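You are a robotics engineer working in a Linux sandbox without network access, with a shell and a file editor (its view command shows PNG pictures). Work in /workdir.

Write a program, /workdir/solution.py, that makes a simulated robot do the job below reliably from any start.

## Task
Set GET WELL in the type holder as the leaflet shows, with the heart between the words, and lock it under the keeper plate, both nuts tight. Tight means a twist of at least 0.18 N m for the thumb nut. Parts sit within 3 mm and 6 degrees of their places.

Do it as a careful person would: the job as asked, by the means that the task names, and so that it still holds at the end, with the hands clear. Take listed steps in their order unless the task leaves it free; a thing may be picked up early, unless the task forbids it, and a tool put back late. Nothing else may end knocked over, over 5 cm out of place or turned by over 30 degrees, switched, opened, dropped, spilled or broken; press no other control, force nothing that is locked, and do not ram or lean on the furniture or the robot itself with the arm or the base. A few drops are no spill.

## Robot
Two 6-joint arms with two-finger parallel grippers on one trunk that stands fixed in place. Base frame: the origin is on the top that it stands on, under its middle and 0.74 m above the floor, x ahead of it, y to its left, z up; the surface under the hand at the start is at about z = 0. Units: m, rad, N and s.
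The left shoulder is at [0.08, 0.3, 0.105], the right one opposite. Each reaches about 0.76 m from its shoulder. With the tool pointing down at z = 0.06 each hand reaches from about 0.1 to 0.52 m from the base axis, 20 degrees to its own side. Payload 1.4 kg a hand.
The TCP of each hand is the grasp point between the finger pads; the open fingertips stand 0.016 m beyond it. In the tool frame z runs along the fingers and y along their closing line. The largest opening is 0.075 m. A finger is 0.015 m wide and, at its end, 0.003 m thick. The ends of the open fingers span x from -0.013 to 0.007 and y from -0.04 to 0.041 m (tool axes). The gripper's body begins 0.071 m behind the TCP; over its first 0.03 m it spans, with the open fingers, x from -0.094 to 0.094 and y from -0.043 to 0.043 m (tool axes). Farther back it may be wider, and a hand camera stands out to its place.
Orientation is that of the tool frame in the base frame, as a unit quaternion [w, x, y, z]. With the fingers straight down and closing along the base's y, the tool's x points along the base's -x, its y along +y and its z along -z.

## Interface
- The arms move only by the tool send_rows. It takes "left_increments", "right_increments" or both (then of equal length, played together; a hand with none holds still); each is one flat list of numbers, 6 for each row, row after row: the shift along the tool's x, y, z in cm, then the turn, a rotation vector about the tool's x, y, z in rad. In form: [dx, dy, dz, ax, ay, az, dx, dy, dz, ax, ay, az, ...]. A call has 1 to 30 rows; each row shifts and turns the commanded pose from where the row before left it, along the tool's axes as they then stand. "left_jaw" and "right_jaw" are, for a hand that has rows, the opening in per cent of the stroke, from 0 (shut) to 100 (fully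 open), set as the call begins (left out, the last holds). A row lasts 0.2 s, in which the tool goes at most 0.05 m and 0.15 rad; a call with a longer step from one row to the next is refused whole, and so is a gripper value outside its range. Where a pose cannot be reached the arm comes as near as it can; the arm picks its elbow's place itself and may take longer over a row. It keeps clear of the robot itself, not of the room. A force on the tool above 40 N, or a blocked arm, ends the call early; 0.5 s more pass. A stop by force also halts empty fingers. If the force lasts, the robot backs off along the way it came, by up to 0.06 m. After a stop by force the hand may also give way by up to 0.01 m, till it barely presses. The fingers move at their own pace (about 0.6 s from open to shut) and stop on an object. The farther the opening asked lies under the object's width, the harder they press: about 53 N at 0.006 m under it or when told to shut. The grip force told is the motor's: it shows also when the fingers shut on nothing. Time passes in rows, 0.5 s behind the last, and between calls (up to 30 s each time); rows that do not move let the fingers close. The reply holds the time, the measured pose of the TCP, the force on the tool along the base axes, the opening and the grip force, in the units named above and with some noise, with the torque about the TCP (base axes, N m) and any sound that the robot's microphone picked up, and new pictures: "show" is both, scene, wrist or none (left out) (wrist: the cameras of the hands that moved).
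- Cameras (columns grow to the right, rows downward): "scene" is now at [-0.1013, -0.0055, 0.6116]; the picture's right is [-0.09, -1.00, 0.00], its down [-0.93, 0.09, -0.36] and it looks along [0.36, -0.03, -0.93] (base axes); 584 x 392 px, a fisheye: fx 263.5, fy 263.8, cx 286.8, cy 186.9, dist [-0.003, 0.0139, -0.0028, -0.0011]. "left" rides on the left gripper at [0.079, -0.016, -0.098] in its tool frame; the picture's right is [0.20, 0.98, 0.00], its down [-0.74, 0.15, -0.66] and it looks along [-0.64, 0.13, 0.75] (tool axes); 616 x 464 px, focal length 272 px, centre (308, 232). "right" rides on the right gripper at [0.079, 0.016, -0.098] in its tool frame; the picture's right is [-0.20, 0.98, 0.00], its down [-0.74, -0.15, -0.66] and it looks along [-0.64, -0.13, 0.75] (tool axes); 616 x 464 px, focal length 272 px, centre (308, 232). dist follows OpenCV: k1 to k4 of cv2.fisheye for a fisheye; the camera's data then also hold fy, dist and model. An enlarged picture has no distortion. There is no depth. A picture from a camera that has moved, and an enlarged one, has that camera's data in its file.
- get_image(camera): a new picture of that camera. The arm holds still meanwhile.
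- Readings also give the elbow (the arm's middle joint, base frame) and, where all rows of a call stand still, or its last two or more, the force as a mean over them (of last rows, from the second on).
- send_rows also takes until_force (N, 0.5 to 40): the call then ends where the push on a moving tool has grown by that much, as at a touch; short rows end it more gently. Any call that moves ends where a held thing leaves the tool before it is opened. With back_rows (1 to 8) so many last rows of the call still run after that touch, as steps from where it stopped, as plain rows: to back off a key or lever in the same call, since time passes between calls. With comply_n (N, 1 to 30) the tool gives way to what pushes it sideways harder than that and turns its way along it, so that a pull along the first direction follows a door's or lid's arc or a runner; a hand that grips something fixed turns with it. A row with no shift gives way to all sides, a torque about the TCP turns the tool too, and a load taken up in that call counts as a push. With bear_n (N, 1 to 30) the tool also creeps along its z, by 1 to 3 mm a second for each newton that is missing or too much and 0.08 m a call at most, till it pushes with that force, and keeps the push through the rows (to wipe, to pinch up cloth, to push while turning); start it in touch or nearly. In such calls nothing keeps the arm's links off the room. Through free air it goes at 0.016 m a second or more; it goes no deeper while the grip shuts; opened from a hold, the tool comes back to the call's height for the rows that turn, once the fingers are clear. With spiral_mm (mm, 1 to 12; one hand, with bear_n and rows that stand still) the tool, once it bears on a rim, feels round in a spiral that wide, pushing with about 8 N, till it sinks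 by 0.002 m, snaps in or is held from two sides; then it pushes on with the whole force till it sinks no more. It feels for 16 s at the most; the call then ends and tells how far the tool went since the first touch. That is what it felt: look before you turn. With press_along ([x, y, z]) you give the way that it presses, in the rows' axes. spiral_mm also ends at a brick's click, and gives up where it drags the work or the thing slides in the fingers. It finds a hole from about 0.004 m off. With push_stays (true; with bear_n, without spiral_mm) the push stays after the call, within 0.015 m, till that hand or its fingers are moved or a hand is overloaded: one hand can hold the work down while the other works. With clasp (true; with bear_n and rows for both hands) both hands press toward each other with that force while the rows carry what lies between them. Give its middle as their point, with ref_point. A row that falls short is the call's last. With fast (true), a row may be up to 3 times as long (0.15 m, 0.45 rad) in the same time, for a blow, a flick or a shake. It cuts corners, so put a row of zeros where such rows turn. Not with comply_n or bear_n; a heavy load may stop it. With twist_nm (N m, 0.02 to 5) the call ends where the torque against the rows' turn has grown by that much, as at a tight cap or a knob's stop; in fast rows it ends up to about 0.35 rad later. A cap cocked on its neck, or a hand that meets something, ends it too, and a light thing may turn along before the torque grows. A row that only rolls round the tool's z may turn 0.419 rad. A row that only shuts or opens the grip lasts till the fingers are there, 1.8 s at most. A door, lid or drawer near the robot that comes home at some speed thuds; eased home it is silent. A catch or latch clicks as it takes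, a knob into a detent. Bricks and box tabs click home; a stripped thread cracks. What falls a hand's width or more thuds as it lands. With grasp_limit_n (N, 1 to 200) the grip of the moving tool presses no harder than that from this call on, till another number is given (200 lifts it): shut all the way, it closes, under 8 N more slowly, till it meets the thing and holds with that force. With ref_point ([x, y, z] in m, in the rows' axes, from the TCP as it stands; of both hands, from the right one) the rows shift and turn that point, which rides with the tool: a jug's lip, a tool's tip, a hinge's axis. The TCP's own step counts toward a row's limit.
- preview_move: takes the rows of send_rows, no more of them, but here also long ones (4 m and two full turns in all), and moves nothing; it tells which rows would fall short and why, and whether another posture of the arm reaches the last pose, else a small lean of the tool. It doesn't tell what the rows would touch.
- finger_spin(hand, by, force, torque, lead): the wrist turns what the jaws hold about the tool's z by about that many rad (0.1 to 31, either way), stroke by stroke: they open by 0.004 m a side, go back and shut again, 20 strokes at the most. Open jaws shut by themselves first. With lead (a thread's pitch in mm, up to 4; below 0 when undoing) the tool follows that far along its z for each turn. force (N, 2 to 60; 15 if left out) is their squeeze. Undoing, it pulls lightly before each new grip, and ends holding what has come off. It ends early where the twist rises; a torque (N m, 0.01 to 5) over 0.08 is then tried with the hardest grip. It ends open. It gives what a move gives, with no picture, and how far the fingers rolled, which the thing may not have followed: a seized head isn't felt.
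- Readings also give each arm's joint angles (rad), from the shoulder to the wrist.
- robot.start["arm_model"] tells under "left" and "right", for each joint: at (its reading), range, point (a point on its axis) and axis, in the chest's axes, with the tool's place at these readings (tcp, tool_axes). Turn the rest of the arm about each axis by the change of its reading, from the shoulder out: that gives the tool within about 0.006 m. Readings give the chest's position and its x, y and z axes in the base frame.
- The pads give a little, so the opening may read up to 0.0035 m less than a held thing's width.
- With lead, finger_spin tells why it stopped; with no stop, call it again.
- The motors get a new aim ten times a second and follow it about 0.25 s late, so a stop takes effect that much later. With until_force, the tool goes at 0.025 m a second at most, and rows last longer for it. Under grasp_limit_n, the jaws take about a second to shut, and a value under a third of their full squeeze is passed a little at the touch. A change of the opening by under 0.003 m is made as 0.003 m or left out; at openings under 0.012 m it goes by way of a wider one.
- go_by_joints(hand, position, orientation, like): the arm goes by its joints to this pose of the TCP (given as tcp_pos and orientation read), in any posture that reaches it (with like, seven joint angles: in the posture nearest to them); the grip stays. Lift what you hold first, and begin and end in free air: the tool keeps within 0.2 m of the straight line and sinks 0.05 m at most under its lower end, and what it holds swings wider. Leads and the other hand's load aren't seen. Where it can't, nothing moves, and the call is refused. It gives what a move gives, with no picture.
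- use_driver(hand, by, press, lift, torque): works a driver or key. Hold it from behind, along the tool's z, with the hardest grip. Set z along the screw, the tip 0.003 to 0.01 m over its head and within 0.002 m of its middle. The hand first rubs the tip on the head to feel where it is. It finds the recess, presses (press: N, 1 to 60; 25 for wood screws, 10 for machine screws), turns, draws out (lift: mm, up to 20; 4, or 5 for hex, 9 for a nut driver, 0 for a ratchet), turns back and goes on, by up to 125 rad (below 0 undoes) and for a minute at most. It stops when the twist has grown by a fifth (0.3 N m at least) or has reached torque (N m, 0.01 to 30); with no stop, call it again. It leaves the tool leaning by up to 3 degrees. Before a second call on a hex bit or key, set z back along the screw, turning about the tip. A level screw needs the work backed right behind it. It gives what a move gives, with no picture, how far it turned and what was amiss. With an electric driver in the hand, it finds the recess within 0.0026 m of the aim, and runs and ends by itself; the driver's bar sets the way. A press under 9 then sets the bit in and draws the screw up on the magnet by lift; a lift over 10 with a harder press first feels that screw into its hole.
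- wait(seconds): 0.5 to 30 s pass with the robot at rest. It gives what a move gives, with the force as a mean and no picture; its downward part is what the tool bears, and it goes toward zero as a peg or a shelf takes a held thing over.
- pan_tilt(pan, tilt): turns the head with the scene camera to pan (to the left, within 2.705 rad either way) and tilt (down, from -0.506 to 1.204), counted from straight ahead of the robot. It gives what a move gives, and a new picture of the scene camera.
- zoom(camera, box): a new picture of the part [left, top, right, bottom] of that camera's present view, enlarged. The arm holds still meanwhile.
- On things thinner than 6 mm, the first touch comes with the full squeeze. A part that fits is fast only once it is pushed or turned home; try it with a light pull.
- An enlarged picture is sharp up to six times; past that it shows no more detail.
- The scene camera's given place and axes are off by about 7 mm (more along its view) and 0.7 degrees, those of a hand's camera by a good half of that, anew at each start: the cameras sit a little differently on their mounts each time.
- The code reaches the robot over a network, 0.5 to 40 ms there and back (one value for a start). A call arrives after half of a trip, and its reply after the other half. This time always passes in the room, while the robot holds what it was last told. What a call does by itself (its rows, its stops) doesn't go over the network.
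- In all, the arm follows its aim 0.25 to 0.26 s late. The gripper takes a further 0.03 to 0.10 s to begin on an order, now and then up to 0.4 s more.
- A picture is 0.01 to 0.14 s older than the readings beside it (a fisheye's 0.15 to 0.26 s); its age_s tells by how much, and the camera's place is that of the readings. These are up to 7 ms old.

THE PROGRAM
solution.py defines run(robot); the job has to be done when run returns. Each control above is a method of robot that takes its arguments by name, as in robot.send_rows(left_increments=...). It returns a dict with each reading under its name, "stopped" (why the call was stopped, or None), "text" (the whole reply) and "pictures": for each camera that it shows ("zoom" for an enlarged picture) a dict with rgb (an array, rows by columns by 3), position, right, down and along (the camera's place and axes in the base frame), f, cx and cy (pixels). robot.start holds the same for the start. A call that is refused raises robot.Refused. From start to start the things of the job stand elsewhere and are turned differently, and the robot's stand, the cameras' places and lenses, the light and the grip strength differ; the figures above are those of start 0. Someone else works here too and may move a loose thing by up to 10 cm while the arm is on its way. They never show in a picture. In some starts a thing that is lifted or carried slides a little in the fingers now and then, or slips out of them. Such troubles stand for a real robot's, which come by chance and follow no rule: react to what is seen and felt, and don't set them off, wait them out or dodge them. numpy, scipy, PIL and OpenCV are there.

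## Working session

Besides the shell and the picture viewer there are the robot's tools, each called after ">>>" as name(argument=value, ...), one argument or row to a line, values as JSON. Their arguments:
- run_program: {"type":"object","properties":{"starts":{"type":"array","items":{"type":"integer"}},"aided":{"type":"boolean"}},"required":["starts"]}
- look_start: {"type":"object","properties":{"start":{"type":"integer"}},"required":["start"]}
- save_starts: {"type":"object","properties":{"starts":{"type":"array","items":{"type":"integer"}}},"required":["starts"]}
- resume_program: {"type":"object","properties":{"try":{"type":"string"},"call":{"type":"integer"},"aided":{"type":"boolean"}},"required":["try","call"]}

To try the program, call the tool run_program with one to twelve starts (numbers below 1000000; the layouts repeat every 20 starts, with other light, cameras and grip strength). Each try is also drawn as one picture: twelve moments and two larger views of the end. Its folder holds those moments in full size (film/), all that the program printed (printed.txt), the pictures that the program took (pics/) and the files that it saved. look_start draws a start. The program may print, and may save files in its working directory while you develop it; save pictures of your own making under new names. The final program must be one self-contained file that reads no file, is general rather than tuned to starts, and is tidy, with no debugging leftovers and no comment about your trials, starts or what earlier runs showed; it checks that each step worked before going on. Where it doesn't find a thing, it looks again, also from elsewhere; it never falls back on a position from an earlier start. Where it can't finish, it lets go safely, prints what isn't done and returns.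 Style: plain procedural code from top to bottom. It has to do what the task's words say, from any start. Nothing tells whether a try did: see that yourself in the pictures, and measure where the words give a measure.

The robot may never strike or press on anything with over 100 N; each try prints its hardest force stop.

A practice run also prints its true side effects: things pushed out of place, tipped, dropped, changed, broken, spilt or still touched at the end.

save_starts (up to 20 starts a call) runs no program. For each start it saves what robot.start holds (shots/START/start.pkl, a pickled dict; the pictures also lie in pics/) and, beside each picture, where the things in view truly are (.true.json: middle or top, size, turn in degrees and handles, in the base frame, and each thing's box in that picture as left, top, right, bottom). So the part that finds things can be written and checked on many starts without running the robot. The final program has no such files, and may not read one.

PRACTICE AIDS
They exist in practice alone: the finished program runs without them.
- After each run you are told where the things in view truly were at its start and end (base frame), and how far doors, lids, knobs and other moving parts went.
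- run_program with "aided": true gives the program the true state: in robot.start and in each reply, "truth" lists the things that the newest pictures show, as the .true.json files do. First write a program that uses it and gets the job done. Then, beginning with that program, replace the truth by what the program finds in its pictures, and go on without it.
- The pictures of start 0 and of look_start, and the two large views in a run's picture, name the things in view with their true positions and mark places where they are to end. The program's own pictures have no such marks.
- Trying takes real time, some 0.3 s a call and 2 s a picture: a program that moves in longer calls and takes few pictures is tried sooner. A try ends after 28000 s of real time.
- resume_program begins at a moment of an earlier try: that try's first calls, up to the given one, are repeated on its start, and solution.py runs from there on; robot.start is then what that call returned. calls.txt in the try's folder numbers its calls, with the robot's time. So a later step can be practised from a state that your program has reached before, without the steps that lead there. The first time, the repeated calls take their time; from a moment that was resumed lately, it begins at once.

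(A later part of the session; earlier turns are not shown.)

```bash
cd /workdir && ls && wc -l src/* && cat build.sh && cat src/a_geometry* src/b_things*
```

```text
__pycache__
build.sh
dev
mont.py
pics
runs
shots
solution.py
src
start0
tab.py
   94 src/a_geometry.py
  148 src/b_things.py
  259 src/c_vision.py
  218 src/d_find.py
  324 src/e_arm.py
  142 src/f_survey.py
  176 src/g_plan.py
  411 src/h_task.py
 1772 total
#!/bin/bash
# build.sh [extra dev files...]  -> dev build ; build.sh final -> clean
cd /workdir
if [ "$1" = final ]; then cat src/[a-y]_*.py > solution.py; else cat src/[a-y]_*.py dev/shim.py "$@" > solution.py; fi
python -m py_compile solution.py && wc -l solution.py
"""Sets GET, a heart and WELL in the type holder and locks the row under the keeper plate.

Lengths are in millimetres and angles in radians, in the base frame. A pose is a 4 x 4 matrix.
"""
import itertools

import cv2
import numpy as np
from scipy.optimize import least_squares
from scipy.spatial import ConvexHull
from scipy.spatial.transform import Rotation

# ---------------------------------------------------------------- poses

X, Y, Z = np.eye(3)
DEGREE = np.pi / 180


def turn(vector):
    """The pose that turns by a rotation vector."""
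    pose = np.eye(4)
    pose[:3, :3] = cv2.Rodrigues(np.array(vector, float))[0]
    return pose


def shift(vector):
    """The pose that shifts by a vector."""
    pose = np.eye(4)
    pose[:3, 3] = vector
    return pose


def inverse(pose):
    return np.linalg.inv(pose)


def length(vector):
    return np.linalg.norm(vector, axis=-1)


def unit(vector):
    return vector / np.maximum(length(vector), 1e-12)[..., None]


def wrap(value, period=2 * np.pi):
    return (value + period / 2) % period - period / 2


def apply(pose, points):
    return np.asarray(points, float) @ pose[:3, :3].T + pose[:3, 3]


def turn_of(pose):
    return Rotation.from_matrix(pose[:3, :3]).as_rotvec()


def heading(pose):
    return np.arctan2(pose[1, 0], pose[0, 0])


def tilt_of(pose):
    return np.arccos(np.clip(pose[2, 2], -1, 1))


def nudged(pose, step):
    """The pose shifted by step[:3] and turned about its own origin by step[3:], both along the base axes."""
    result = turn(step[3:]) @ pose
    result[:3, 3] = pose[:3, 3] + step[:3]
    return result


def difference(pose, origin):
    """The step that nudges origin into pose."""
    return np.r_[pose[:3, 3] - origin[:3, 3], turn_of(pose @ inverse(origin))]


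def standing(x, y, z, angle):
    return shift([x, y, z]) @ turn(Z * angle)


def box(half_x, half_y, low, high):
    """The corners of a box that is centred on the z axis."""
    return np.array(list(itertools.product((-half_x, half_x), (-half_y, half_y), (low, high))), float)


def drum(radius, low, high, sides=12):
    """The corners of a prism round the z axis."""
    angles = np.arange(sides) * 2 * np.pi / sides
    return np.array([(radius * np.cos(a), radius * np.sin(a), z) for a in angles for z in (low, high)])


DOWNWARD = turn(Y * np.pi)


# ---------------------------------------------------------------- the things of the job

ROW = ("G", "E", "T", "heart", "W", "E", "L", "L")
MAT_TOP, GRID = 6.0, 25.0
HOLDER_TOP, POCKET_PITCH, POCKET_DEPTH = 23.0, 19.6, 7.0
STUD_X, STUD_TOP = 104.0, 22.0
SHOULDER, BLOCK_TOP = 12.4, 24.4
PLATE_SEAT, PLATE_THICKNESS, REST_TOP = 5.0, 6.0, 15.0
NUT_HEIGHT, NUT_SEAT, NUT_TRAVEL = 18.0, PLATE_SEAT + PLATE_THICKNESS, 5.0
FINGERTIP = 16.0


def edge(start, end, face, other_face=None, step=1.5, trim=0.8):
    """Points of a straight edge, each with the edge's direction and the normals of the faces that meet there."""
    start, end = np.array(start, float), np.array(end, float)
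    way, size = unit(end - start), length(end - start)
    points = start + np.linspace(trim, size - trim, max(2, int(size / step)))[:, None] * way
    rest = np.r_[way, face, face if other_face is None else other_face]
    return np.c_[points, np.tile(rest, (len(points), 1))]


def rim(half_x, half_y, z, face, other_face=None, at=(0, 0), **spacing):
    """The edges of a level rectangle; a face is given by the outward and the upward part of its normal."""
    sides = []
    for out in (X, Y, -X, -Y):
        middle, half = np.r_[at, z] + out * [half_x, half_y, 0], np.cross(Z, out) * [half_x, half_y, 0]
        normals = [out * outward + Z * upward for outward, upward in (face, other_face or face)]
        sides.append(edge(middle - half, middle + half, *normals, **spacing))
    return np.vstack(sides)


def posts(half_x, half_y, low, high):
    """The upright edges of a box."""
    return np.vstack([edge((sx * half_x, sy * half_y, low), (sx * half_x, sy * half_y, high), sx * X, sy * Y)
                      for sx in (-1, 1) for sy in (-1, 1)])


def ring(radius, z, face, at=(0, 0), count=32):
    """The edge of a level circle."""
    angles = np.arange(count) * 2 * np.pi / count
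    out = np.c_[np.cos(angles), np.sin(angles), 0 * angles]
    normals = out * face[0] + Z * face[1]
    return np.c_[np.r_[at, z] + radius * out, np.cross(Z, out), normals, normals]


def make_shape(edges, solids=(), cores=()):
    """edges show in pictures, solids hide other things, and cores hide the shape's own edges."""
    return {"edges": np.vstack(edges), "solids": list(solids), "cores": list(cores)}


UP, SIDE, DOWN, BEVEL, UNDERCUT, INSIDE = (0, 1), (1, 0), (0, -1), (0.7, 0.7), (0.8, -0.6), (-1, 0)
POCKET_XS = (np.arange(len(ROW)) - (len(ROW) - 1) / 2) * POCKET_PITCH
STUD_XS = (-STUD_X, STUD_X)

# A block's origin is under its foot, and y points to the top of its letter.
BLOCK = make_shape(
    [rim(7.28, 8.26, BLOCK_TOP, UP, BEVEL), rim(8.03, 9.01, 23.67, SIDE, BEVEL), rim(8.03, 9.01, 12.25, SIDE),
     rim(7.72, 12.68, SHOULDER, UP, BEVEL), rim(8.06, 13.02, 12.1, SIDE, BEVEL), rim(8.06, 13.02, 1.66, SIDE, UNDERCUT),
     rim(7.0, 12.0, 0, DOWN, UNDERCUT), posts(8, 12.96, 1.66, 12), posts(8, 8.98, SHOULDER, 23.7)],
    [box(8.3, 13.3, 0.5, 12.7), box(8.3, 9.3, 12, 24.7)], [box(7.3, 12.3, 0.9, 11.8), box(7.4, 8.4, 5, 23.7)])

# The holder's origin is in its top face, x runs along the row and the red stripe lies at -y.
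HOLDER = make_shape(
    [rim(124, 36, 0, UP, trim=6, step=2), rim(125, 37, -1, BEVEL, trim=6, step=2),
     rim(90, 1.95, 0, UP, at=(0, -32.45), step=2)]
    + [rim(9.08, 14.08, 0, UP, at=(x, 0), step=2) for x in POCKET_XS]
    + [rim(8.25, 13.28, -1.15, INSIDE, at=(x, 0), step=2, trim=2) for x in POCKET_XS]
    + [ring(*circle, (x, 0)) for x in STUD_XS for circle in ((12, 3.5, BEVEL), (12, 0, (1, -0.2)))]
    + [ring(1.95, STUD_TOP, UP, (x, 0), 12) for x in STUD_XS],
    [box(125, 37, -17, 0)] + [drum(3.3, 0, STUD_TOP) + X * x for x in STUD_XS],
    [drum(radius, 0, top) + X * x for x in STUD_XS for radius, top in ((11.4, 3.4), (2.9, 20.5))])

# The plate's and a nut's origins are in their undersides.
PLATE = make_shape(
    [rim(118, 20, 5.55, UP, trim=7, step=2.5), rim(118, 20, 1, SIDE, trim=7, step=2.5),
     rim(78, 9.87, 5.55, UP, trim=2, step=2.5), rim(77.3, 9.5, 1.5, INSIDE, trim=2, step=2.5)]
    + [ring(3.44, 5.6, UP, (x, 0), 20) for x in STUD_XS],
    [box(118.5, 5.7, 0, 6) + Y * y for y in (-14.8, 14.8)] + [box(20.7, 20, 0, 6) + X * x for x in (-97.8, 97.8)],
    [box(116, 4.5, 1.5, 5.2) + Y * y for y in (-14.8, 14.8)])
NUT = make_shape(
    [ring(13.05, NUT_HEIGHT, UP, count=48), ring(14.05, 17, BEVEL, count=48), ring(14.05, 9, (1, -0.1), count=48),
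     ring(3.73, NUT_HEIGHT, UP, count=40),
     ring(14.05, 9, DOWN, count=48), ring(8, 9, DOWN), ring(8, 0, DOWN), ring(3.73, 0, DOWN, count=24)],
    [drum(14.8, 8, NUT_HEIGHT), drum(8, 0, 9)], [drum(13, 9.5, 17.5), drum(7.3, 0.5, 10)])

SHAPES = {"block": BLOCK, "nut": NUT, "plate": PLATE, "holder": HOLDER}
MIDDLES = {"block": Z * 12, "nut": Z * 12, "plate": Z * 3, "holder": Z * 0}
CORNERS = {"block": np.vstack([box(8, 13, 1, 12.2), box(7.9, 8.9, 24, 24)[::2]]),
           "nut": np.vstack([drum(14, 9, NUT_HEIGHT, 24), drum(8, 0, 9)]),
           "plate": np.vstack([box(half, 20, 0, PLATE_THICKNESS) for half in (13, 39, 65, 91, 118)])}


def middle_of(thing):
    return apply(thing["pose"], MIDDLES[thing["kind"]])


def solids_of(things):
    return [apply(thing["pose"], corners) for thing in things for corners in SHAPES[thing["kind"]]["solids"]]


def finger_shape(gap):
    """Both fingers in the tool's frame: the outline that a hand camera sees when they are wide open, and their bulk."""
    inner = [(4, 0, 16), (-6.15, 0, 16), (-17.25, 0, 4), (-25.7, 0, -8), (-34.1, 0, -20)]
    outer = [(5, 3.3, 11), (4.9, 5.7, -2), (5, 7.7, -13)]
    tip = [(6, -0.3, 16.5), (-7, -0.3, 16.5), (6, 3.2, 16.5), (-7, 3.2, 16.5)]
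    waist = [(7, -0.3, -14), (-31, -0.3, -14), (6.5, 8.6, -14), (-31, 6, -14)]
    root = [(12, 2, -72), (-62, 2, -72), (12, 30, -52), (12, 22, -72), (-62, 16, -72)]
    edges, solids = [], []
    for side in (-1, 1):
        lines = [(np.array(line) + Y * gap / 2) * [1, side, 1] for line in (inner, outer, tip + waist, waist + root)]
        edges += [edge(start, end, X, -Z, step=1) for line in lines[:2] for start, end in zip(line, line[1:])]
        solids += lines[2:]
    return make_shape(edges, solids)


def sign_masks(step):
    """Pictures of the signs that a block may bear, as they lie on its face."""
    def arc(start, end):
        angles = np.linspace(start, end, 24) * DEGREE
        return np.c_[4.75 * np.cos(angles), 5.3 * np.sin(angles)]

    def bar(y, left, right):
        return [(left, y), (right, y)]

    def stem(x, top=5.1):
        return [(x, -5.1), (x, top)]

    strokes = {"E": [stem(-3.9), bar(5.2, -3.9, 3.8), bar(0, -3.9, 3.2), bar(-5.2, -3.9, 4.1)],
               "F": [stem(-3.4), bar(5.2, -3.4, 3.8), bar(-0.6, -3.4, 3.6)],
               "L": [stem(-3.4), bar(-5.2, -3.4, 3.8)],
               "T": [stem(0), bar(5.2, -4.4, 4.4)],
               "W": [[(-5.6, 5.3), (-3, -5.3), (0, 5.3), (3, -5.3), (5.6, 5.3)]],
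               "C": [arc(38, 322)],
               "G": [arc(40, 322), [(1.7, -0.7), (4.7, -0.7), (4.7, -3.6)]]}
    t = np.linspace(0, 2 * np.pi, 60)
    heart = 0.42 * np.c_[16 * np.sin(t) ** 3, 13 * np.cos(t) - 5 * np.cos(2 * t) - 2 * np.cos(3 * t) - np.cos(4 * t) + 2.5]
    masks = {}
    for name, lines in {**strokes, "heart": [heart]}.items():
        canvas = np.zeros((180, 160), np.uint8)
        lines = [np.round(np.array(line) * [10, -10] + [80, 90]).astype(np.int32) for line in lines]
        if name == "heart":
            cv2.fillPoly(canvas, lines, 255)
        else:
            cv2.polylines(canvas, lines, False, 255, 24)
        masks[name] = cv2.resize(canvas, (round(16 / step), round(18 / step)), interpolation=cv2.INTER_AREA) / 255
    return masks
```

```bash
cd /workdir && cat src/c_vision*
```

```text
# ---------------------------------------------------------------- pictures

def camera_pose(picture):
    left, _, right = np.linalg.svd(np.c_[picture["right"], picture["down"], picture["along"]])
    pose = shift(1000 * np.array(picture["position"]))
    pose[:3, :3] = left @ right
    return pose


def make_view(picture):
    """A pinhole picture with its camera's pose, a smoothed copy for edges and its level of grain."""
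    rgb = np.ascontiguousarray(picture["rgb"][..., :3], np.uint8)
    soft = cv2.GaussianBlur(np.sqrt(rgb.astype(np.float32) + 4), (0, 0), 0.7)
    grain = float(np.median(length(soft[::3, 1::2][:, :200] - soft[::3, ::2][:, :200])))
    return {"rgb": rgb, "soft": soft, "grain": max(0.06, grain), "f": float(picture["f"]),
            "centre": np.array([picture["cx"], picture["cy"]]) - 0.5, "pose": camera_pose(picture)}


def project(view, points):
    seen = apply(inverse(view["pose"]), points)
    return seen[..., :2] / np.maximum(seen[..., 2:], 1.0) * view["f"] + view["centre"]


def camera_rays(view, pixels):
    flat = (np.asarray(pixels, float) - view["centre"]) / view["f"]
    return np.concatenate([flat, np.ones_like(flat[..., :1])], -1)


def on_level(view, pixels, height):
    """Where the rays through the pixels meet a level plane."""
    rays = camera_rays(view, pixels) @ view["pose"][:3, :3].T
    eye = view["pose"][:3, 3]
    return eye + rays * (height - eye[2]) / np.minimum(rays[..., 2:], -1e-3)


def in_picture(view, pixels, margin=4):
    rows, columns = view["rgb"].shape[:2]
    return ((pixels > margin) & (pixels < np.array([columns, rows]) - 1 - margin)).all(-1)


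def sample(image, pixels):
    pixels = np.asarray(pixels, np.float32)
    return cv2.remap(image, pixels[..., 0], pixels[..., 1], cv2.INTER_LINEAR, borderMode=cv2.BORDER_REPLICATE)


def flat_picture(view, image, pose, half_x, half_y, step):
    """The image as it lies on the x-y plane of a pose, with x to the right and y upward."""
    x, y = np.meshgrid(np.arange(step / 2 - half_x, half_x, step), np.arange(half_y - step / 2, -half_y, -step))
    return sample(image, project(view, apply(pose, np.stack([x, y, 0 * x], -1))))


def outline_mask(view, solids):
    mask = np.zeros(view["rgb"].shape[:2], np.uint8)
    for corners in solids:
        hull = cv2.convexHull(np.round(8 * np.clip(project(view, corners), -4000, 4000)).astype(np.int32))
        cv2.fillConvexPoly(mask, hull, 1, shift=3)
    return mask > 0


def colours(view, blur=1.0):
    """Red, green and blue, smoothed and kept above zero."""
    return np.moveaxis(cv2.GaussianBlur(view["rgb"].astype(np.float32), (0, 0), blur) + 3, -1, 0)


def hues(view, blur=1.5):
    """How green and how warm each pixel is, whatever its brightness."""
    red, green, blue = np.log(colours(view, blur))
    return green - (red + blue) / 2, red - blue


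def mat_mask(view):
    greenness, warmth = hues(view)
    return (greenness > 0.1) & (warmth > -0.55) & (warmth < 0.33)


def square(size):
    return np.ones((max(2, round(size)),) * 2, np.uint8)


def pieces(mask, least):
    """The pixels of each connected piece of a mask that has at least so many."""
    count, labels, stats, _ = cv2.connectedComponentsWithStats(mask.astype(np.uint8))
    return [np.argwhere(labels == k)[:, ::-1].astype(float) for k in range(1, count) if stats[k, 4] >= least]


# ---------------------------------------------------------------- the camera's pose from the mat's grid

def grid_lines(view):
    """Points on the mat's thin bright lines, and the lines' directions there."""
    scale = float(np.clip(0.6 + view["f"] / 600, 1.0, 2.6))
    on_mat = cv2.erode(mat_mask(view).astype(np.uint8), square(2 * round(2 * scale) + 1), borderValue=0) > 0
    if on_mat.sum() < 2000:
        return np.zeros((0, 2)), np.zeros((0, 2))
    grey = cv2.GaussianBlur(np.log(view["rgb"].astype(np.float32).sum(2) + 20), (0, 0), scale)
    slope_y, slope_x = np.gradient(grey)
    xx, yy = (cv2.Sobel(grey, cv2.CV_32F, dx, dy, ksize=1) for dx, dy in ((2, 0), (0, 2)))
    xy = np.gradient(slope_x, axis=0)
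    even, odd = (cv2.GaussianBlur(part, (0, 0), 1.5 * scale) for part in (xx - yy, 2 * xy))
    angle, strength = 0.5 * np.arctan2(-odd, -even), np.hypot(even, odd)
    nx, ny = np.cos(angle), np.sin(angle)
    bend = xx * nx * nx + 2 * xy * nx * ny + yy * ny * ny
    offset = -(slope_x * nx + slope_y * ny) / np.minimum(bend, -1e-9)
    crest = on_mat & (np.abs(offset * nx) <= 0.5) & (np.abs(offset * ny) <= 0.5) & (-bend > 0.6 * strength)
    crest &= strength > 2 * np.percentile(strength[on_mat], 40)
    y, x = np.nonzero(crest)
    keep = slice(None, None, len(x) // 4000 + 1)
    return np.c_[x + (offset * nx)[crest], y + (offset * ny)[crest]][keep], np.c_[-ny[crest], nx[crest]][keep]


def grid_pose(view, guess):
    """The camera's pose in the grid's frame, true in x and y up to whole squares; None if the grid is unclear."""
    pixels, directions = grid_lines(view)
    if len(pixels) < 300:
        return None
    rays, axes = camera_rays(view, pixels), guess[:3, :3]
    planes = unit(np.cross(rays, np.c_[directions, np.zeros(len(rays))]))
    for width in (0.15, 0.1, 0.06, 0.04, 0.03, 0.03):
        normals = planes @ axes.T
        along = (np.abs(normals[:, 1]) < np.abs(normals[:, 0])).astype(int)
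        miss, slopes = normals[np.arange(len(along)), along], np.cross(normals, np.eye(3)[along])
        weighted = slopes.T / (1 + (miss / width) ** 2) ** 2
        axes = turn(np.linalg.solve(weighted @ slopes + np.eye(3), -weighted @ miss))[:3, :3] @ axes
    keep = (np.abs(miss) < 0.12) & (unit(rays @ axes.T)[:, 2] < -0.35)
    rays, across = rays[keep], 1 - along[keep]
    if np.bincount(across, minlength=2).min() < 80:
        return None
    each, ways = np.arange(len(rays)), rays @ axes.T
    spans = -ways[each, across] / ways[:, 2]
    heights = guess[2, 3] - MAT_TOP + np.arange(-20, 20, 0.5)
    waves = np.exp(2j * np.pi * np.outer(heights, spans) / GRID) * unit(ways)[:, 2] ** 2
    sums = np.array([waves[:, across == axis].sum(1) for axis in (0, 1)])
    best = np.abs(sums).sum(0).argmax()
    eye = np.r_[-np.angle(sums[:, best]) * GRID / (2 * np.pi), heights[best]]
    for width in (3, 2, 1, 0.7, 0.5, 0.3, 0.3, 0.3):
        ways = rays @ axes.T
        spans = -ways[each, across] / ways[:, 2]
        slopes = np.c_[np.eye(2)[across], spans] * (-eye[2] / ways[:, 2:])
        blur = length((slopes @ axes)[:, :2]) / 120
        miss = wrap(eye[across] + eye[2] * spans, GRID) / blur
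        slopes = np.c_[np.eye(2)[across], spans, np.cross(ways, slopes)] / blur[:, None]
        weighted = slopes.T / (1 + (miss / width) ** 2) ** 2
        step = np.linalg.solve(weighted @ slopes + 1e-6 * np.eye(6), -weighted @ miss)
        eye, axes = eye + step[:3], turn(step[3:])[:3, :3] @ axes
    spread = np.sqrt(np.diag(np.linalg.inv(weighted @ slopes + 1e-6 * np.eye(6))))
    pose = shift(eye + Z * MAT_TOP)
    pose[:3, :3] = axes
    clear = (np.abs(miss) < 0.4).mean() > 0.66 and spread[3:].max() < 0.01
    return pose if clear and length(difference(pose, guess)[3:]) < 15 * DEGREE else None


# ---------------------------------------------------------------- fitting a thing's edges to a picture

def placed(pose, edges):
    result = (edges.reshape(-1, 4, 3) @ pose[:3, :3].T).reshape(-1, 12)
    result[:, :3] += pose[:3, 3]
    return result


def hidden(view, points, solids):
    """Which points lie behind any of the convex solids."""
    result = np.zeros(len(points), bool)
    ways = unit(view["pose"][:3, 3] - points)
    for corners in solids:
        faces = ConvexHull(corners).equations
        rates = ways @ faces[:, :3].T
        meets = -(points @ faces[:, :3].T + faces[:, 3]) / np.where(np.abs(rates) < 1e-9, 1e-9, rates)
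        enter, leave = np.where(rates < 0, meets, -1e9).max(1), np.where(rates >= 0, meets, 1e9).min(1)
        result |= (enter < leave) & (leave > 0.3)
    return result


def visible_edges(view, shape, pose, others=()):
    edges = placed(pose, shape["edges"])
    ways = unit(view["pose"][:3, 3] - edges[:, :3])
    keep = np.maximum((ways * edges[:, 6:9]).sum(1), (ways * edges[:, 9:]).sum(1)) > 0.1
    keep &= in_picture(view, project(view, edges[:, :3]))
    keep[keep] = ~hidden(view, edges[keep, :3], [apply(pose, core) for core in shape["cores"]] + list(others))
    return shape["edges"][keep]


def nearest_edges(view, edges, width):
    """For each point of placed edges: the normal in the picture, the way to an edge there and that edge's weight."""
    pixels = project(view, edges[:, :3])
    along = unit(project(view, edges[:, :3] + 0.1 * edges[:, 3:6]) - pixels)
    normals = np.c_[-along[:, 1], along[:, 0]]
    offsets = np.arange(-int(3 * width) - 2.5, int(3 * width) + 2.6, 0.5)
    lines = pixels[:, None] + offsets[:, None] * normals[:, None]
    profiles = sum(sample(view["soft"], lines + k * along[:, None]) for k in range(-2, 3)) / 5
    steps = length(profiles[:, 2:] - profiles[:, :-2])
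    before, peak, after = steps[:, :-2], steps[:, 1:-1], steps[:, 2:]
    places = offsets[2:-2] + 0.25 * np.clip((before - after) / np.minimum(before - 2 * peak + after, -1e-6), -2, 2)
    strength = np.clip(np.where((peak > before) & (peak >= after), peak, 0) / view["grain"] - 1.1, 0, 4)
    best = (np.arange(len(edges)), (strength ** 0.7 * np.exp(-0.5 * (places / width) ** 2)).argmax(1))
    return normals, places[best], np.minimum(strength[best] / 2.5, 1)


def fit_edges(view, shape, pose, spread, reach=1.0, others=(), about=None):
    """Moves a shape from pose onto the edges within reach in the picture; gives its pose and how well it matches.

    spread tells how far the shape may lie from the pose `about` along and about each base axis.
    """
    about = pose if about is None else about
    firmness = np.diag(1 / np.square(spread, dtype=float))
    eye, axes = view["pose"][:3, 3], view["pose"][:3, :3]
    first = max(1.0, reach * view["f"] / length(pose[:3, 3] - eye))
    for count, width in enumerate(np.geomspace(first, 0.8, 8)):
        if count % 3 == 0:
            shown = visible_edges(view, shape, pose, others)
        if len(shown) < 12:
            return pose, 0.0
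        edges = placed(pose, shown)
        normals, miss, weights = nearest_edges(view, edges, width)
        seen = (edges[:, :3] - eye) @ axes
        slopes = np.c_[normals, -(normals * seen[:, :2]).sum(1) / seen[:, 2]] * view["f"] / seen[:, 2:] @ axes.T
        slopes = np.c_[slopes, np.cross(edges[:, :3] - pose[:3, 3], slopes)]
        weighted = slopes.T * weights / (1 + (miss / width) ** 2) ** 2 * min(1, 200 / len(miss)) / width ** 2
        pull = weighted @ miss + firmness @ difference(about, pose)
        pose = nudged(pose, np.linalg.solve(weighted @ slopes + firmness, pull))
    _, miss, weights = nearest_edges(view, placed(pose, shown), 1.0)
    return pose, float(np.mean(weights * np.exp(-0.5 * miss ** 2)))


def search_edges(view, shape, pose, spread, shifts, angles=(0,), others=(), tries=5):
    """Tries a shape at all the shifts and turns about z, fits the likeliest places and gives the best fit."""
    shown = visible_edges(view, shape, pose, others)
    if len(shown) < 12:
        return pose, 0.0
    shown = shown[::len(shown) // 300 + 1]
    gap = np.sort(length(shifts - shifts[0]))[1]
    size = int(0.5 * gap * view["f"] / length(pose[:3, 3] - view["pose"][:3, 3]) + 0.5) * 2 + 1
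    down, across = np.gradient(cv2.GaussianBlur(view["soft"], (0, 0), 1.0), axis=(0, 1))
    maps = []
    for angle in np.arange(8) * np.pi / 8:
        ahead = length(across * np.cos(angle) + down * np.sin(angle))
        aside = length(down * np.cos(angle) - across * np.sin(angle))
        strength = np.tanh(np.maximum(ahead - 1.5 * aside, 0) / (2 * view["grain"])).astype(np.float32)
        maps.append(cv2.blur(cv2.dilate(strength, np.ones((size, size), np.uint8)), (size, size)))
    maps = np.pad(maps, ((0, 0), (1, 1), (1, 1)), constant_values=0.25)
    scores = []
    for angle in angles:
        edges = placed(nudged(pose, np.r_[0, 0, 0, Z * angle]), shown)
        along = project(view, edges[:, :3] + 0.1 * edges[:, 3:6]) - project(view, edges[:, :3])
        kinds = np.round(np.arctan2(along[:, 0], -along[:, 1]) * 8 / np.pi).astype(int) % 8
        pixels = np.clip(project(view, edges[:, :3] + shifts[:, None]) + 1.5, 0, np.array(maps.shape[:0:-1]) - 1)
        scores.append(maps[kinds, pixels[..., 1].astype(int), pixels[..., 0].astype(int)].mean(1))
    scores, fits = np.array(scores), []
    for _ in range(tries):
        angle, place = np.unravel_index(scores.argmax(), scores.shape)
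        start = nudged(pose, np.r_[shifts[place], Z * angles[angle]])
        fits.append(fit_edges(view, shape, start, spread, 0.7 * gap, others, pose))
        scores[:, length(shifts - shifts[place]) < 1.6 * gap] = 0
    return max(fits, key=lambda fit: fit[1])


def lattice(gap, *reaches):
    """Shifts a gap apart, within a reach along each of x, y and z."""
    return np.array(list(itertools.product(*[np.arange(-(r // gap), r // gap + 1) * gap for r in reaches])), float)
```

```bash
cd /workdir && cat src/d_find*
```

```text
# ---------------------------------------------------------------- finding the things in a picture

def tilted(angles, axes=1, spin=4):
    """Turns that tilt a thing by the angles (in degrees) about so many of its level axes, at every heading."""
    ways = [np.array([np.sin(a), np.cos(a), 0]) for a in np.arange(axes) * np.pi / axes]
    tilts = np.array([turn(way * angle * DEGREE) for angle in angles for way in ways])
    return (np.array([turn(Z * a) for a in np.arange(0, 360, spin) * DEGREE])[:, None] @ tilts).reshape(-1, 4, 4)


# How a thing may rest, the commonest way first: the turns, how many to try, how far the tilt may differ, and a bonus.
RESTING = {
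    "block": [(tilted([0]), 2, 0.015, 0.06), (tilted([14, 28], 6), 5, 0.15, 0), (tilted([90]), 2, 0.04, 0.03),
              (tilted([90, 107]) @ turn(Z * np.pi / 2), 2, 0.08, 0.02), (tilted([180]), 2, 0.03, 0.03),
              (tilted(range(42, 170, 14), 12, 8), 8, 0.2, 0)],
    "nut": [(tilted([0], spin=360), 1, 0.02, 0.06), (tilted([180], spin=360), 1, 0.02, 0.03),
            (tilted([56, 90]), 3, 0.05, 0.02), (tilted(range(15, 170, 15), spin=10), 5, 0.2, 0)]}
CLEAR_MERITS = {"block": 2.05, "nut": 1.75}
SIGN_STEP, MAP_STEP = 0.4, 2.0
SIGNS = sign_masks(SIGN_STEP)


def colour_masks(view, kind):
    """Masks of the pixels that may show a block's brass, or a nut's dark grey at several limits of brightness."""
    scale = view["f"] / view["pose"][2, 3]
    red, green, blue = colours(view, 1.0 if kind == "block" else 1.5)
    if kind == "block":
        yellow = np.log(np.maximum(green, 0.75 * red) / blue)
        brass = (yellow > np.clip(np.median(yellow), 0, 0.3) + 0.33) & (red > 0.6 * green)
        brass = cv2.morphologyEx(brass.astype(np.uint8), cv2.MORPH_OPEN, square(0.6 * scale))
        return [cv2.morphologyEx(brass, cv2.MORPH_CLOSE, square(1.5 * scale)) > 0]
    greenness, warmth = hues(view)
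    grey = (greenness < 0.12) & (np.abs(warmth) < 0.45)
    return [cv2.morphologyEx((grey & (green < limit)).astype(np.uint8), cv2.MORPH_OPEN, square(3 * scale + 1)) > 0
            for limit in (110, 85, 65, 48, 35)]


def widths_of(view, pixels):
    """The least and the greatest width of a patch, if it lies just above the table."""
    middle = pixels.mean(0)
    distance = length(on_level(view, middle, 17) - view["pose"][:3, 3]) * unit(camera_rays(view, middle))[2] ** 1.5
    return np.sort(cv2.minAreaRect(pixels.astype(np.float32))[1]) * distance / view["f"]


def patches(view, kind, covering):
    """The pixels of each patch that is coloured and sized like things of a kind, leaving out what the solids cover."""
    covered = cv2.dilate(outline_mask(view, covering).astype(np.uint8), square(2.5 * view["f"] / view["pose"][2, 3])) > 0
    narrowest, shortest, longest = {"block": (10, 16, 85), "nut": (14, 22, 48)}[kind]
    found = []
    for mask in colour_masks(view, kind):
        for pixels in pieces(mask & ~covered, 40):
            width, size = widths_of(view, pixels)
            compact = len(pixels) > 0.4 * cv2.contourArea(cv2.convexHull(pixels.astype(np.int32)))
            again = any(length(pixels.mean(0) - other.mean(0)) < 0.2 * len(other) ** 0.5 and len(pixels) > 0.85 * len(other)
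                        for other in found)
            if width > narrowest and shortest < size < longest and compact and not again and in_picture(view, pixels, 0).all():
                found.append(pixels)
    return found


def outline_guesses(view, kind, pixels, turns, count, highest):
    """The poses, out of the given turns and up to a height above the table, whose outlines are most like a patch."""
    ways = np.c_[np.cos(np.arange(24) * np.pi / 12), np.sin(np.arange(24) * np.pi / 12)]
    corners = (CORNERS[kind] - MIDDLES[kind]) @ turns[:, :3, :3].transpose(0, 2, 1)
    heights, middle = MAT_TOP / 2 + 1 - corners[..., 2].min(1, keepdims=True), pixels.mean(0, keepdims=True)
    outlines = ((project(view, corners + on_level(view, middle, heights)[:, None]) - middle) @ ways.T).max(1)
    outline, drops = ((pixels - middle) @ ways.T).max(0), view["pose"][2, 3] - heights
    scales = np.clip(outline.mean() / outlines.mean(1, keepdims=True), 1, drops / (drops - highest))
    miss = outline - scales * outlines
    offsets = miss @ ways / 12
    errors = (miss - offsets @ ways.T).std(1)
    poses = turns.copy()
    poses[:, :3, 3] = on_level(view, middle + offsets, view["pose"][2, 3] - drops / scales) - turns[:, :3, :3] @ MIDDLES[kind]
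    guesses = []
    for _ in range(count):
        guesses.append(poses[errors.argmin()])
        alike = (np.abs(poses[:, :3, 0] @ guesses[-1][:3, 0]) > 0.97) & (poses[:, :3, 2] @ guesses[-1][:3, 2] > 0.97)
        errors[alike] = np.inf
    return guesses


def facing(view, pose):
    """How squarely a block's face is turned to the camera, from -1 to 1."""
    return unit(view["pose"][:3, 3] - apply(pose, Z * BLOCK_TOP)) @ pose[:3, 2]


def read_sign(view, pose):
    """The sign on a block's face, how well it matches, and the block's pose turned to the sign's top."""
    if facing(view, pose) < 0.3:
        return None, 0.0, pose
    face = pose @ shift(Z * (BLOCK_TOP + 0.5))
    _, green, blue = (np.log(flat_picture(view, colour, face, 8, 9, SIGN_STEP) + 2) for colour in colours(view, 0.6))
    eye = apply(inverse(face), view["pose"][:3, 3])
    relief, blur = eye[:2] / eye[2] * [1, -1] / SIGN_STEP, max(1.0, 0.9 * length(eye) / view["f"] / SIGN_STEP)
    matches = []
    for (name, mask), half_turns in itertools.product(SIGNS.items(), (0, 1)):
        mask = np.rot90(mask, 2 * half_turns).astype(np.float32)
        mask = np.max([cv2.warpAffine(mask, np.c_[np.eye(2), share * relief], mask.shape[::-1]) for share in (-0.5, 0, 0.5)], 0)
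        pattern = cv2.GaussianBlur(mask, (0, 0), blur)[3:-3, 2:-2].copy()
        match = max(cv2.matchTemplate(ink, pattern, cv2.TM_CCOEFF_NORMED).max() for ink in (-green, 0.7 * blue - green))
        matches.append((float(match), name, half_turns))
    match, name, half_turns = max(matches)
    return (name, match, pose @ turn(Z * np.pi * half_turns)) if match > 0.72 else (None, 0.0, pose)


def fit_thing(view, kind, pose, spread, reach, others):
    """A sighting of a thing near a pose: its pose, its sign, and a merit for how well the picture bears them out."""
    pose, score = fit_edges(view, SHAPES[kind], pose, spread, reach, others)
    sign, match, pose = read_sign(view, pose) if kind == "block" and score > 0.3 else (None, 0.0, pose)
    blank = kind == "block" and sign is None and facing(view, pose) > 0.5
    return {"kind": kind, "pose": pose, "sign": sign, "match": match, "score": score,
            "merit": score + 0.4 * match - 0.15 * blank + 0.9}


def overlap(view, pixels, corners):
    """How much of a patch and of the outline of some corners is common to both."""
    patch, outline = np.zeros(view["rgb"].shape[:2], np.uint8), outline_mask(view, [corners])
    cv2.fillConvexPoly(patch, cv2.convexHull(pixels.astype(np.int32)), 1)
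    return (outline & (patch > 0)).sum() / (outline | (patch > 0)).sum()


def best_of(fits):
    return max(fits, key=lambda fit: fit["merit"])


def fit_patch(view, kind, pixels, others):
    """The block or nut that a patch shows, in whatever way it rests; from near, also on top of other things."""
    fits, near = [], view["pose"][2, 3] < 400
    for highest, (turns, count, sway, bonus) in itertools.product((0, 40) if near else (0,), RESTING[kind][:6 if near else -1]):
        for guess in outline_guesses(view, kind, pixels, turns, count, highest):
            fit = fit_thing(view, kind, guess, [4, 4, 3 + highest / 20, sway, sway, 0.15], 1.3 if kind == "block" else 2, others)
            fit["merit"] += overlap(view, pixels, apply(fit["pose"], CORNERS[kind])) - 0.9 + bonus - highest / 1000
            fits.append(fit)
        if best_of(fits)["merit"] > CLEAR_MERITS[kind]:
            break
    return best_of(fits)


def fit_touching(view, kind, pixels, covering, others):
    """The things that a patch shows: one, or several blocks that touch, which are peeled off one by one."""
    size = widths_of(view, pixels)[1]
    whole = [fit_patch(view, kind, pixels, others)] if size < 50 else []
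    if kind == "nut" or size < 30 or (whole and whole[0]["merit"] > 1.55):
        return whole
    along = pixels @ np.linalg.eigh(np.cov(pixels.T))[1][:, 1]
    along = (along - along.min()) / np.ptp(along) * size
    first = best_of([fit_patch(view, kind, end, others) for depth in (18, 25) for end in (pixels[along < depth], pixels[along > size - depth])])
    if first["merit"] < max([1.3] + [fit["merit"] for fit in whole]):
        return whole
    hull, covering = cv2.convexHull(pixels.astype(np.float32)), covering + solids_of([first])
    rests = [rest for rest in patches(view, kind, covering) if cv2.pointPolygonTest(hull, rest.mean(0), False) > 0]
    return [first] + [fit for rest in rests if len(rest) < 0.85 * len(pixels)
                      for fit in fit_touching(view, kind, rest, covering, others + solids_of([first]))]


def things_in(view, hand=(), known=(), near=None):
    """The blocks and nuts that a picture shows besides the hand and the known things; all, or those about a point."""
    fits = []
    for kind in ("block", "nut"):
        covering = [*hand, *solids_of([thing for thing in known if thing["kind"] == kind])]
        for pixels in patches(view, kind, covering):
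            if near is None or length(on_level(view, pixels, near[2]) - near).min() < 28:
                fits += fit_touching(view, kind, pixels, covering, [*hand, *solids_of(known)])
    fits = sorted((fit for fit in fits if fit["merit"] > 1.3 and -8 < middle_of(fit)[2] < 70), key=lambda fit: -fit["merit"])
    return [fit for k, fit in enumerate(fits) if all(length(middle_of(fit) - middle_of(other)) > 14 for other in fits[:k])]


def fit_plate(view, about, others):
    """The keeper plate near a pose: on its rest, on the mat, or lying across other things."""
    fits = []
    lying = [standing(*about[:2, 3], height, heading(about)) @ turn(Y * slope) for height, slope in
             ((15, 0), (6, 0), (30, 0), (42, 0), (15, 0.07), (15, -0.07), (28, 0.17), (28, -0.17), (38, 0.08), (38, -0.08))]
    for pose in [about] + lying:
        pose, score = search_edges(view, PLATE, pose, [20, 20, 5, 0.1, 0.1, 0.05], lattice(2.5, 25, 25, 0),
                                   np.arange(-3, 4) * DEGREE, others)
        fits.append({"kind": "plate", "pose": pose, "score": score, "merit": score + 0.9})
        if score > 0.7:
            break
    return best_of(fits)


def top_view(views, level):
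    """The pictures joined into one of a level plane, as a camera would see it from far above."""
    top = {"f": 1e5 / MAP_STEP, "centre": np.array([279.5, 159.5]),
           "pose": standing(280, -140, 1e5 + level, np.pi / 2) @ DOWNWARD, "rgb": np.zeros((320, 560, 3), np.uint8)}
    points = on_level(top, np.dstack(np.meshgrid(np.arange(560), np.arange(320))), level)
    best = np.ones(points.shape[:2])
    for view in views:
        pixels = project(view, points)
        off_centre = np.abs(2 * pixels / view["rgb"].shape[1::-1] - 1).max(-1)
        top["rgb"][off_centre < best] = sample(view["rgb"], pixels)[off_centre < best]
        best = np.minimum(best, off_centre)
    return top


def find_bar(top, mask, level, size, widest):
    """The pose of the long piece of a mask that is nearest to a size, or None."""
    bars = []
    for pixels in pieces(cv2.morphologyEx(mask.astype(np.uint8), cv2.MORPH_CLOSE, square(3)), 60):
        middle, sides, angle = cv2.minAreaRect(on_level(top, pixels, level)[:, :2].astype(np.float32))
        angle = angle * DEGREE + (np.pi / 2 if sides[1] > sides[0] else 0)
        if abs(max(sides) - size) < 0.25 * size and min(sides) < widest:
            bars.append((abs(max(sides) - size), standing(*middle, level, angle)))
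    return min(bars, key=lambda bar: bar[0])[1] if bars else None


def find_holder_and_plate(views):
    """Where the scene's pictures show the holder, by its red stripe, and the blue plate, as far as they show them."""
    top = top_view(views, HOLDER_TOP)
    red, green, blue = colours(top, 0.5)
    stripe = find_bar(top, (red > 1.45 * green) & (red > 1.35 * blue), HOLDER_TOP, 180, 14)
    plate = find_bar(top, (blue > 1.5 * red) & (blue > 1.25 * green), REST_TOP + PLATE_THICKNESS, 236, 65)
    found = {} if plate is None else {"plate": plate @ shift(-Z * PLATE_THICKNESS)}
    if stripe is not None:
        mat, sides = mat_mask(top).astype(np.float32), [stripe @ turn(Z * angle) @ shift(Y * 32.5) for angle in (0, np.pi)]
        found["holder"] = min(sides, key=lambda side: flat_picture(top, mat, side, 110, 14, MAP_STEP).mean())
    return found
```

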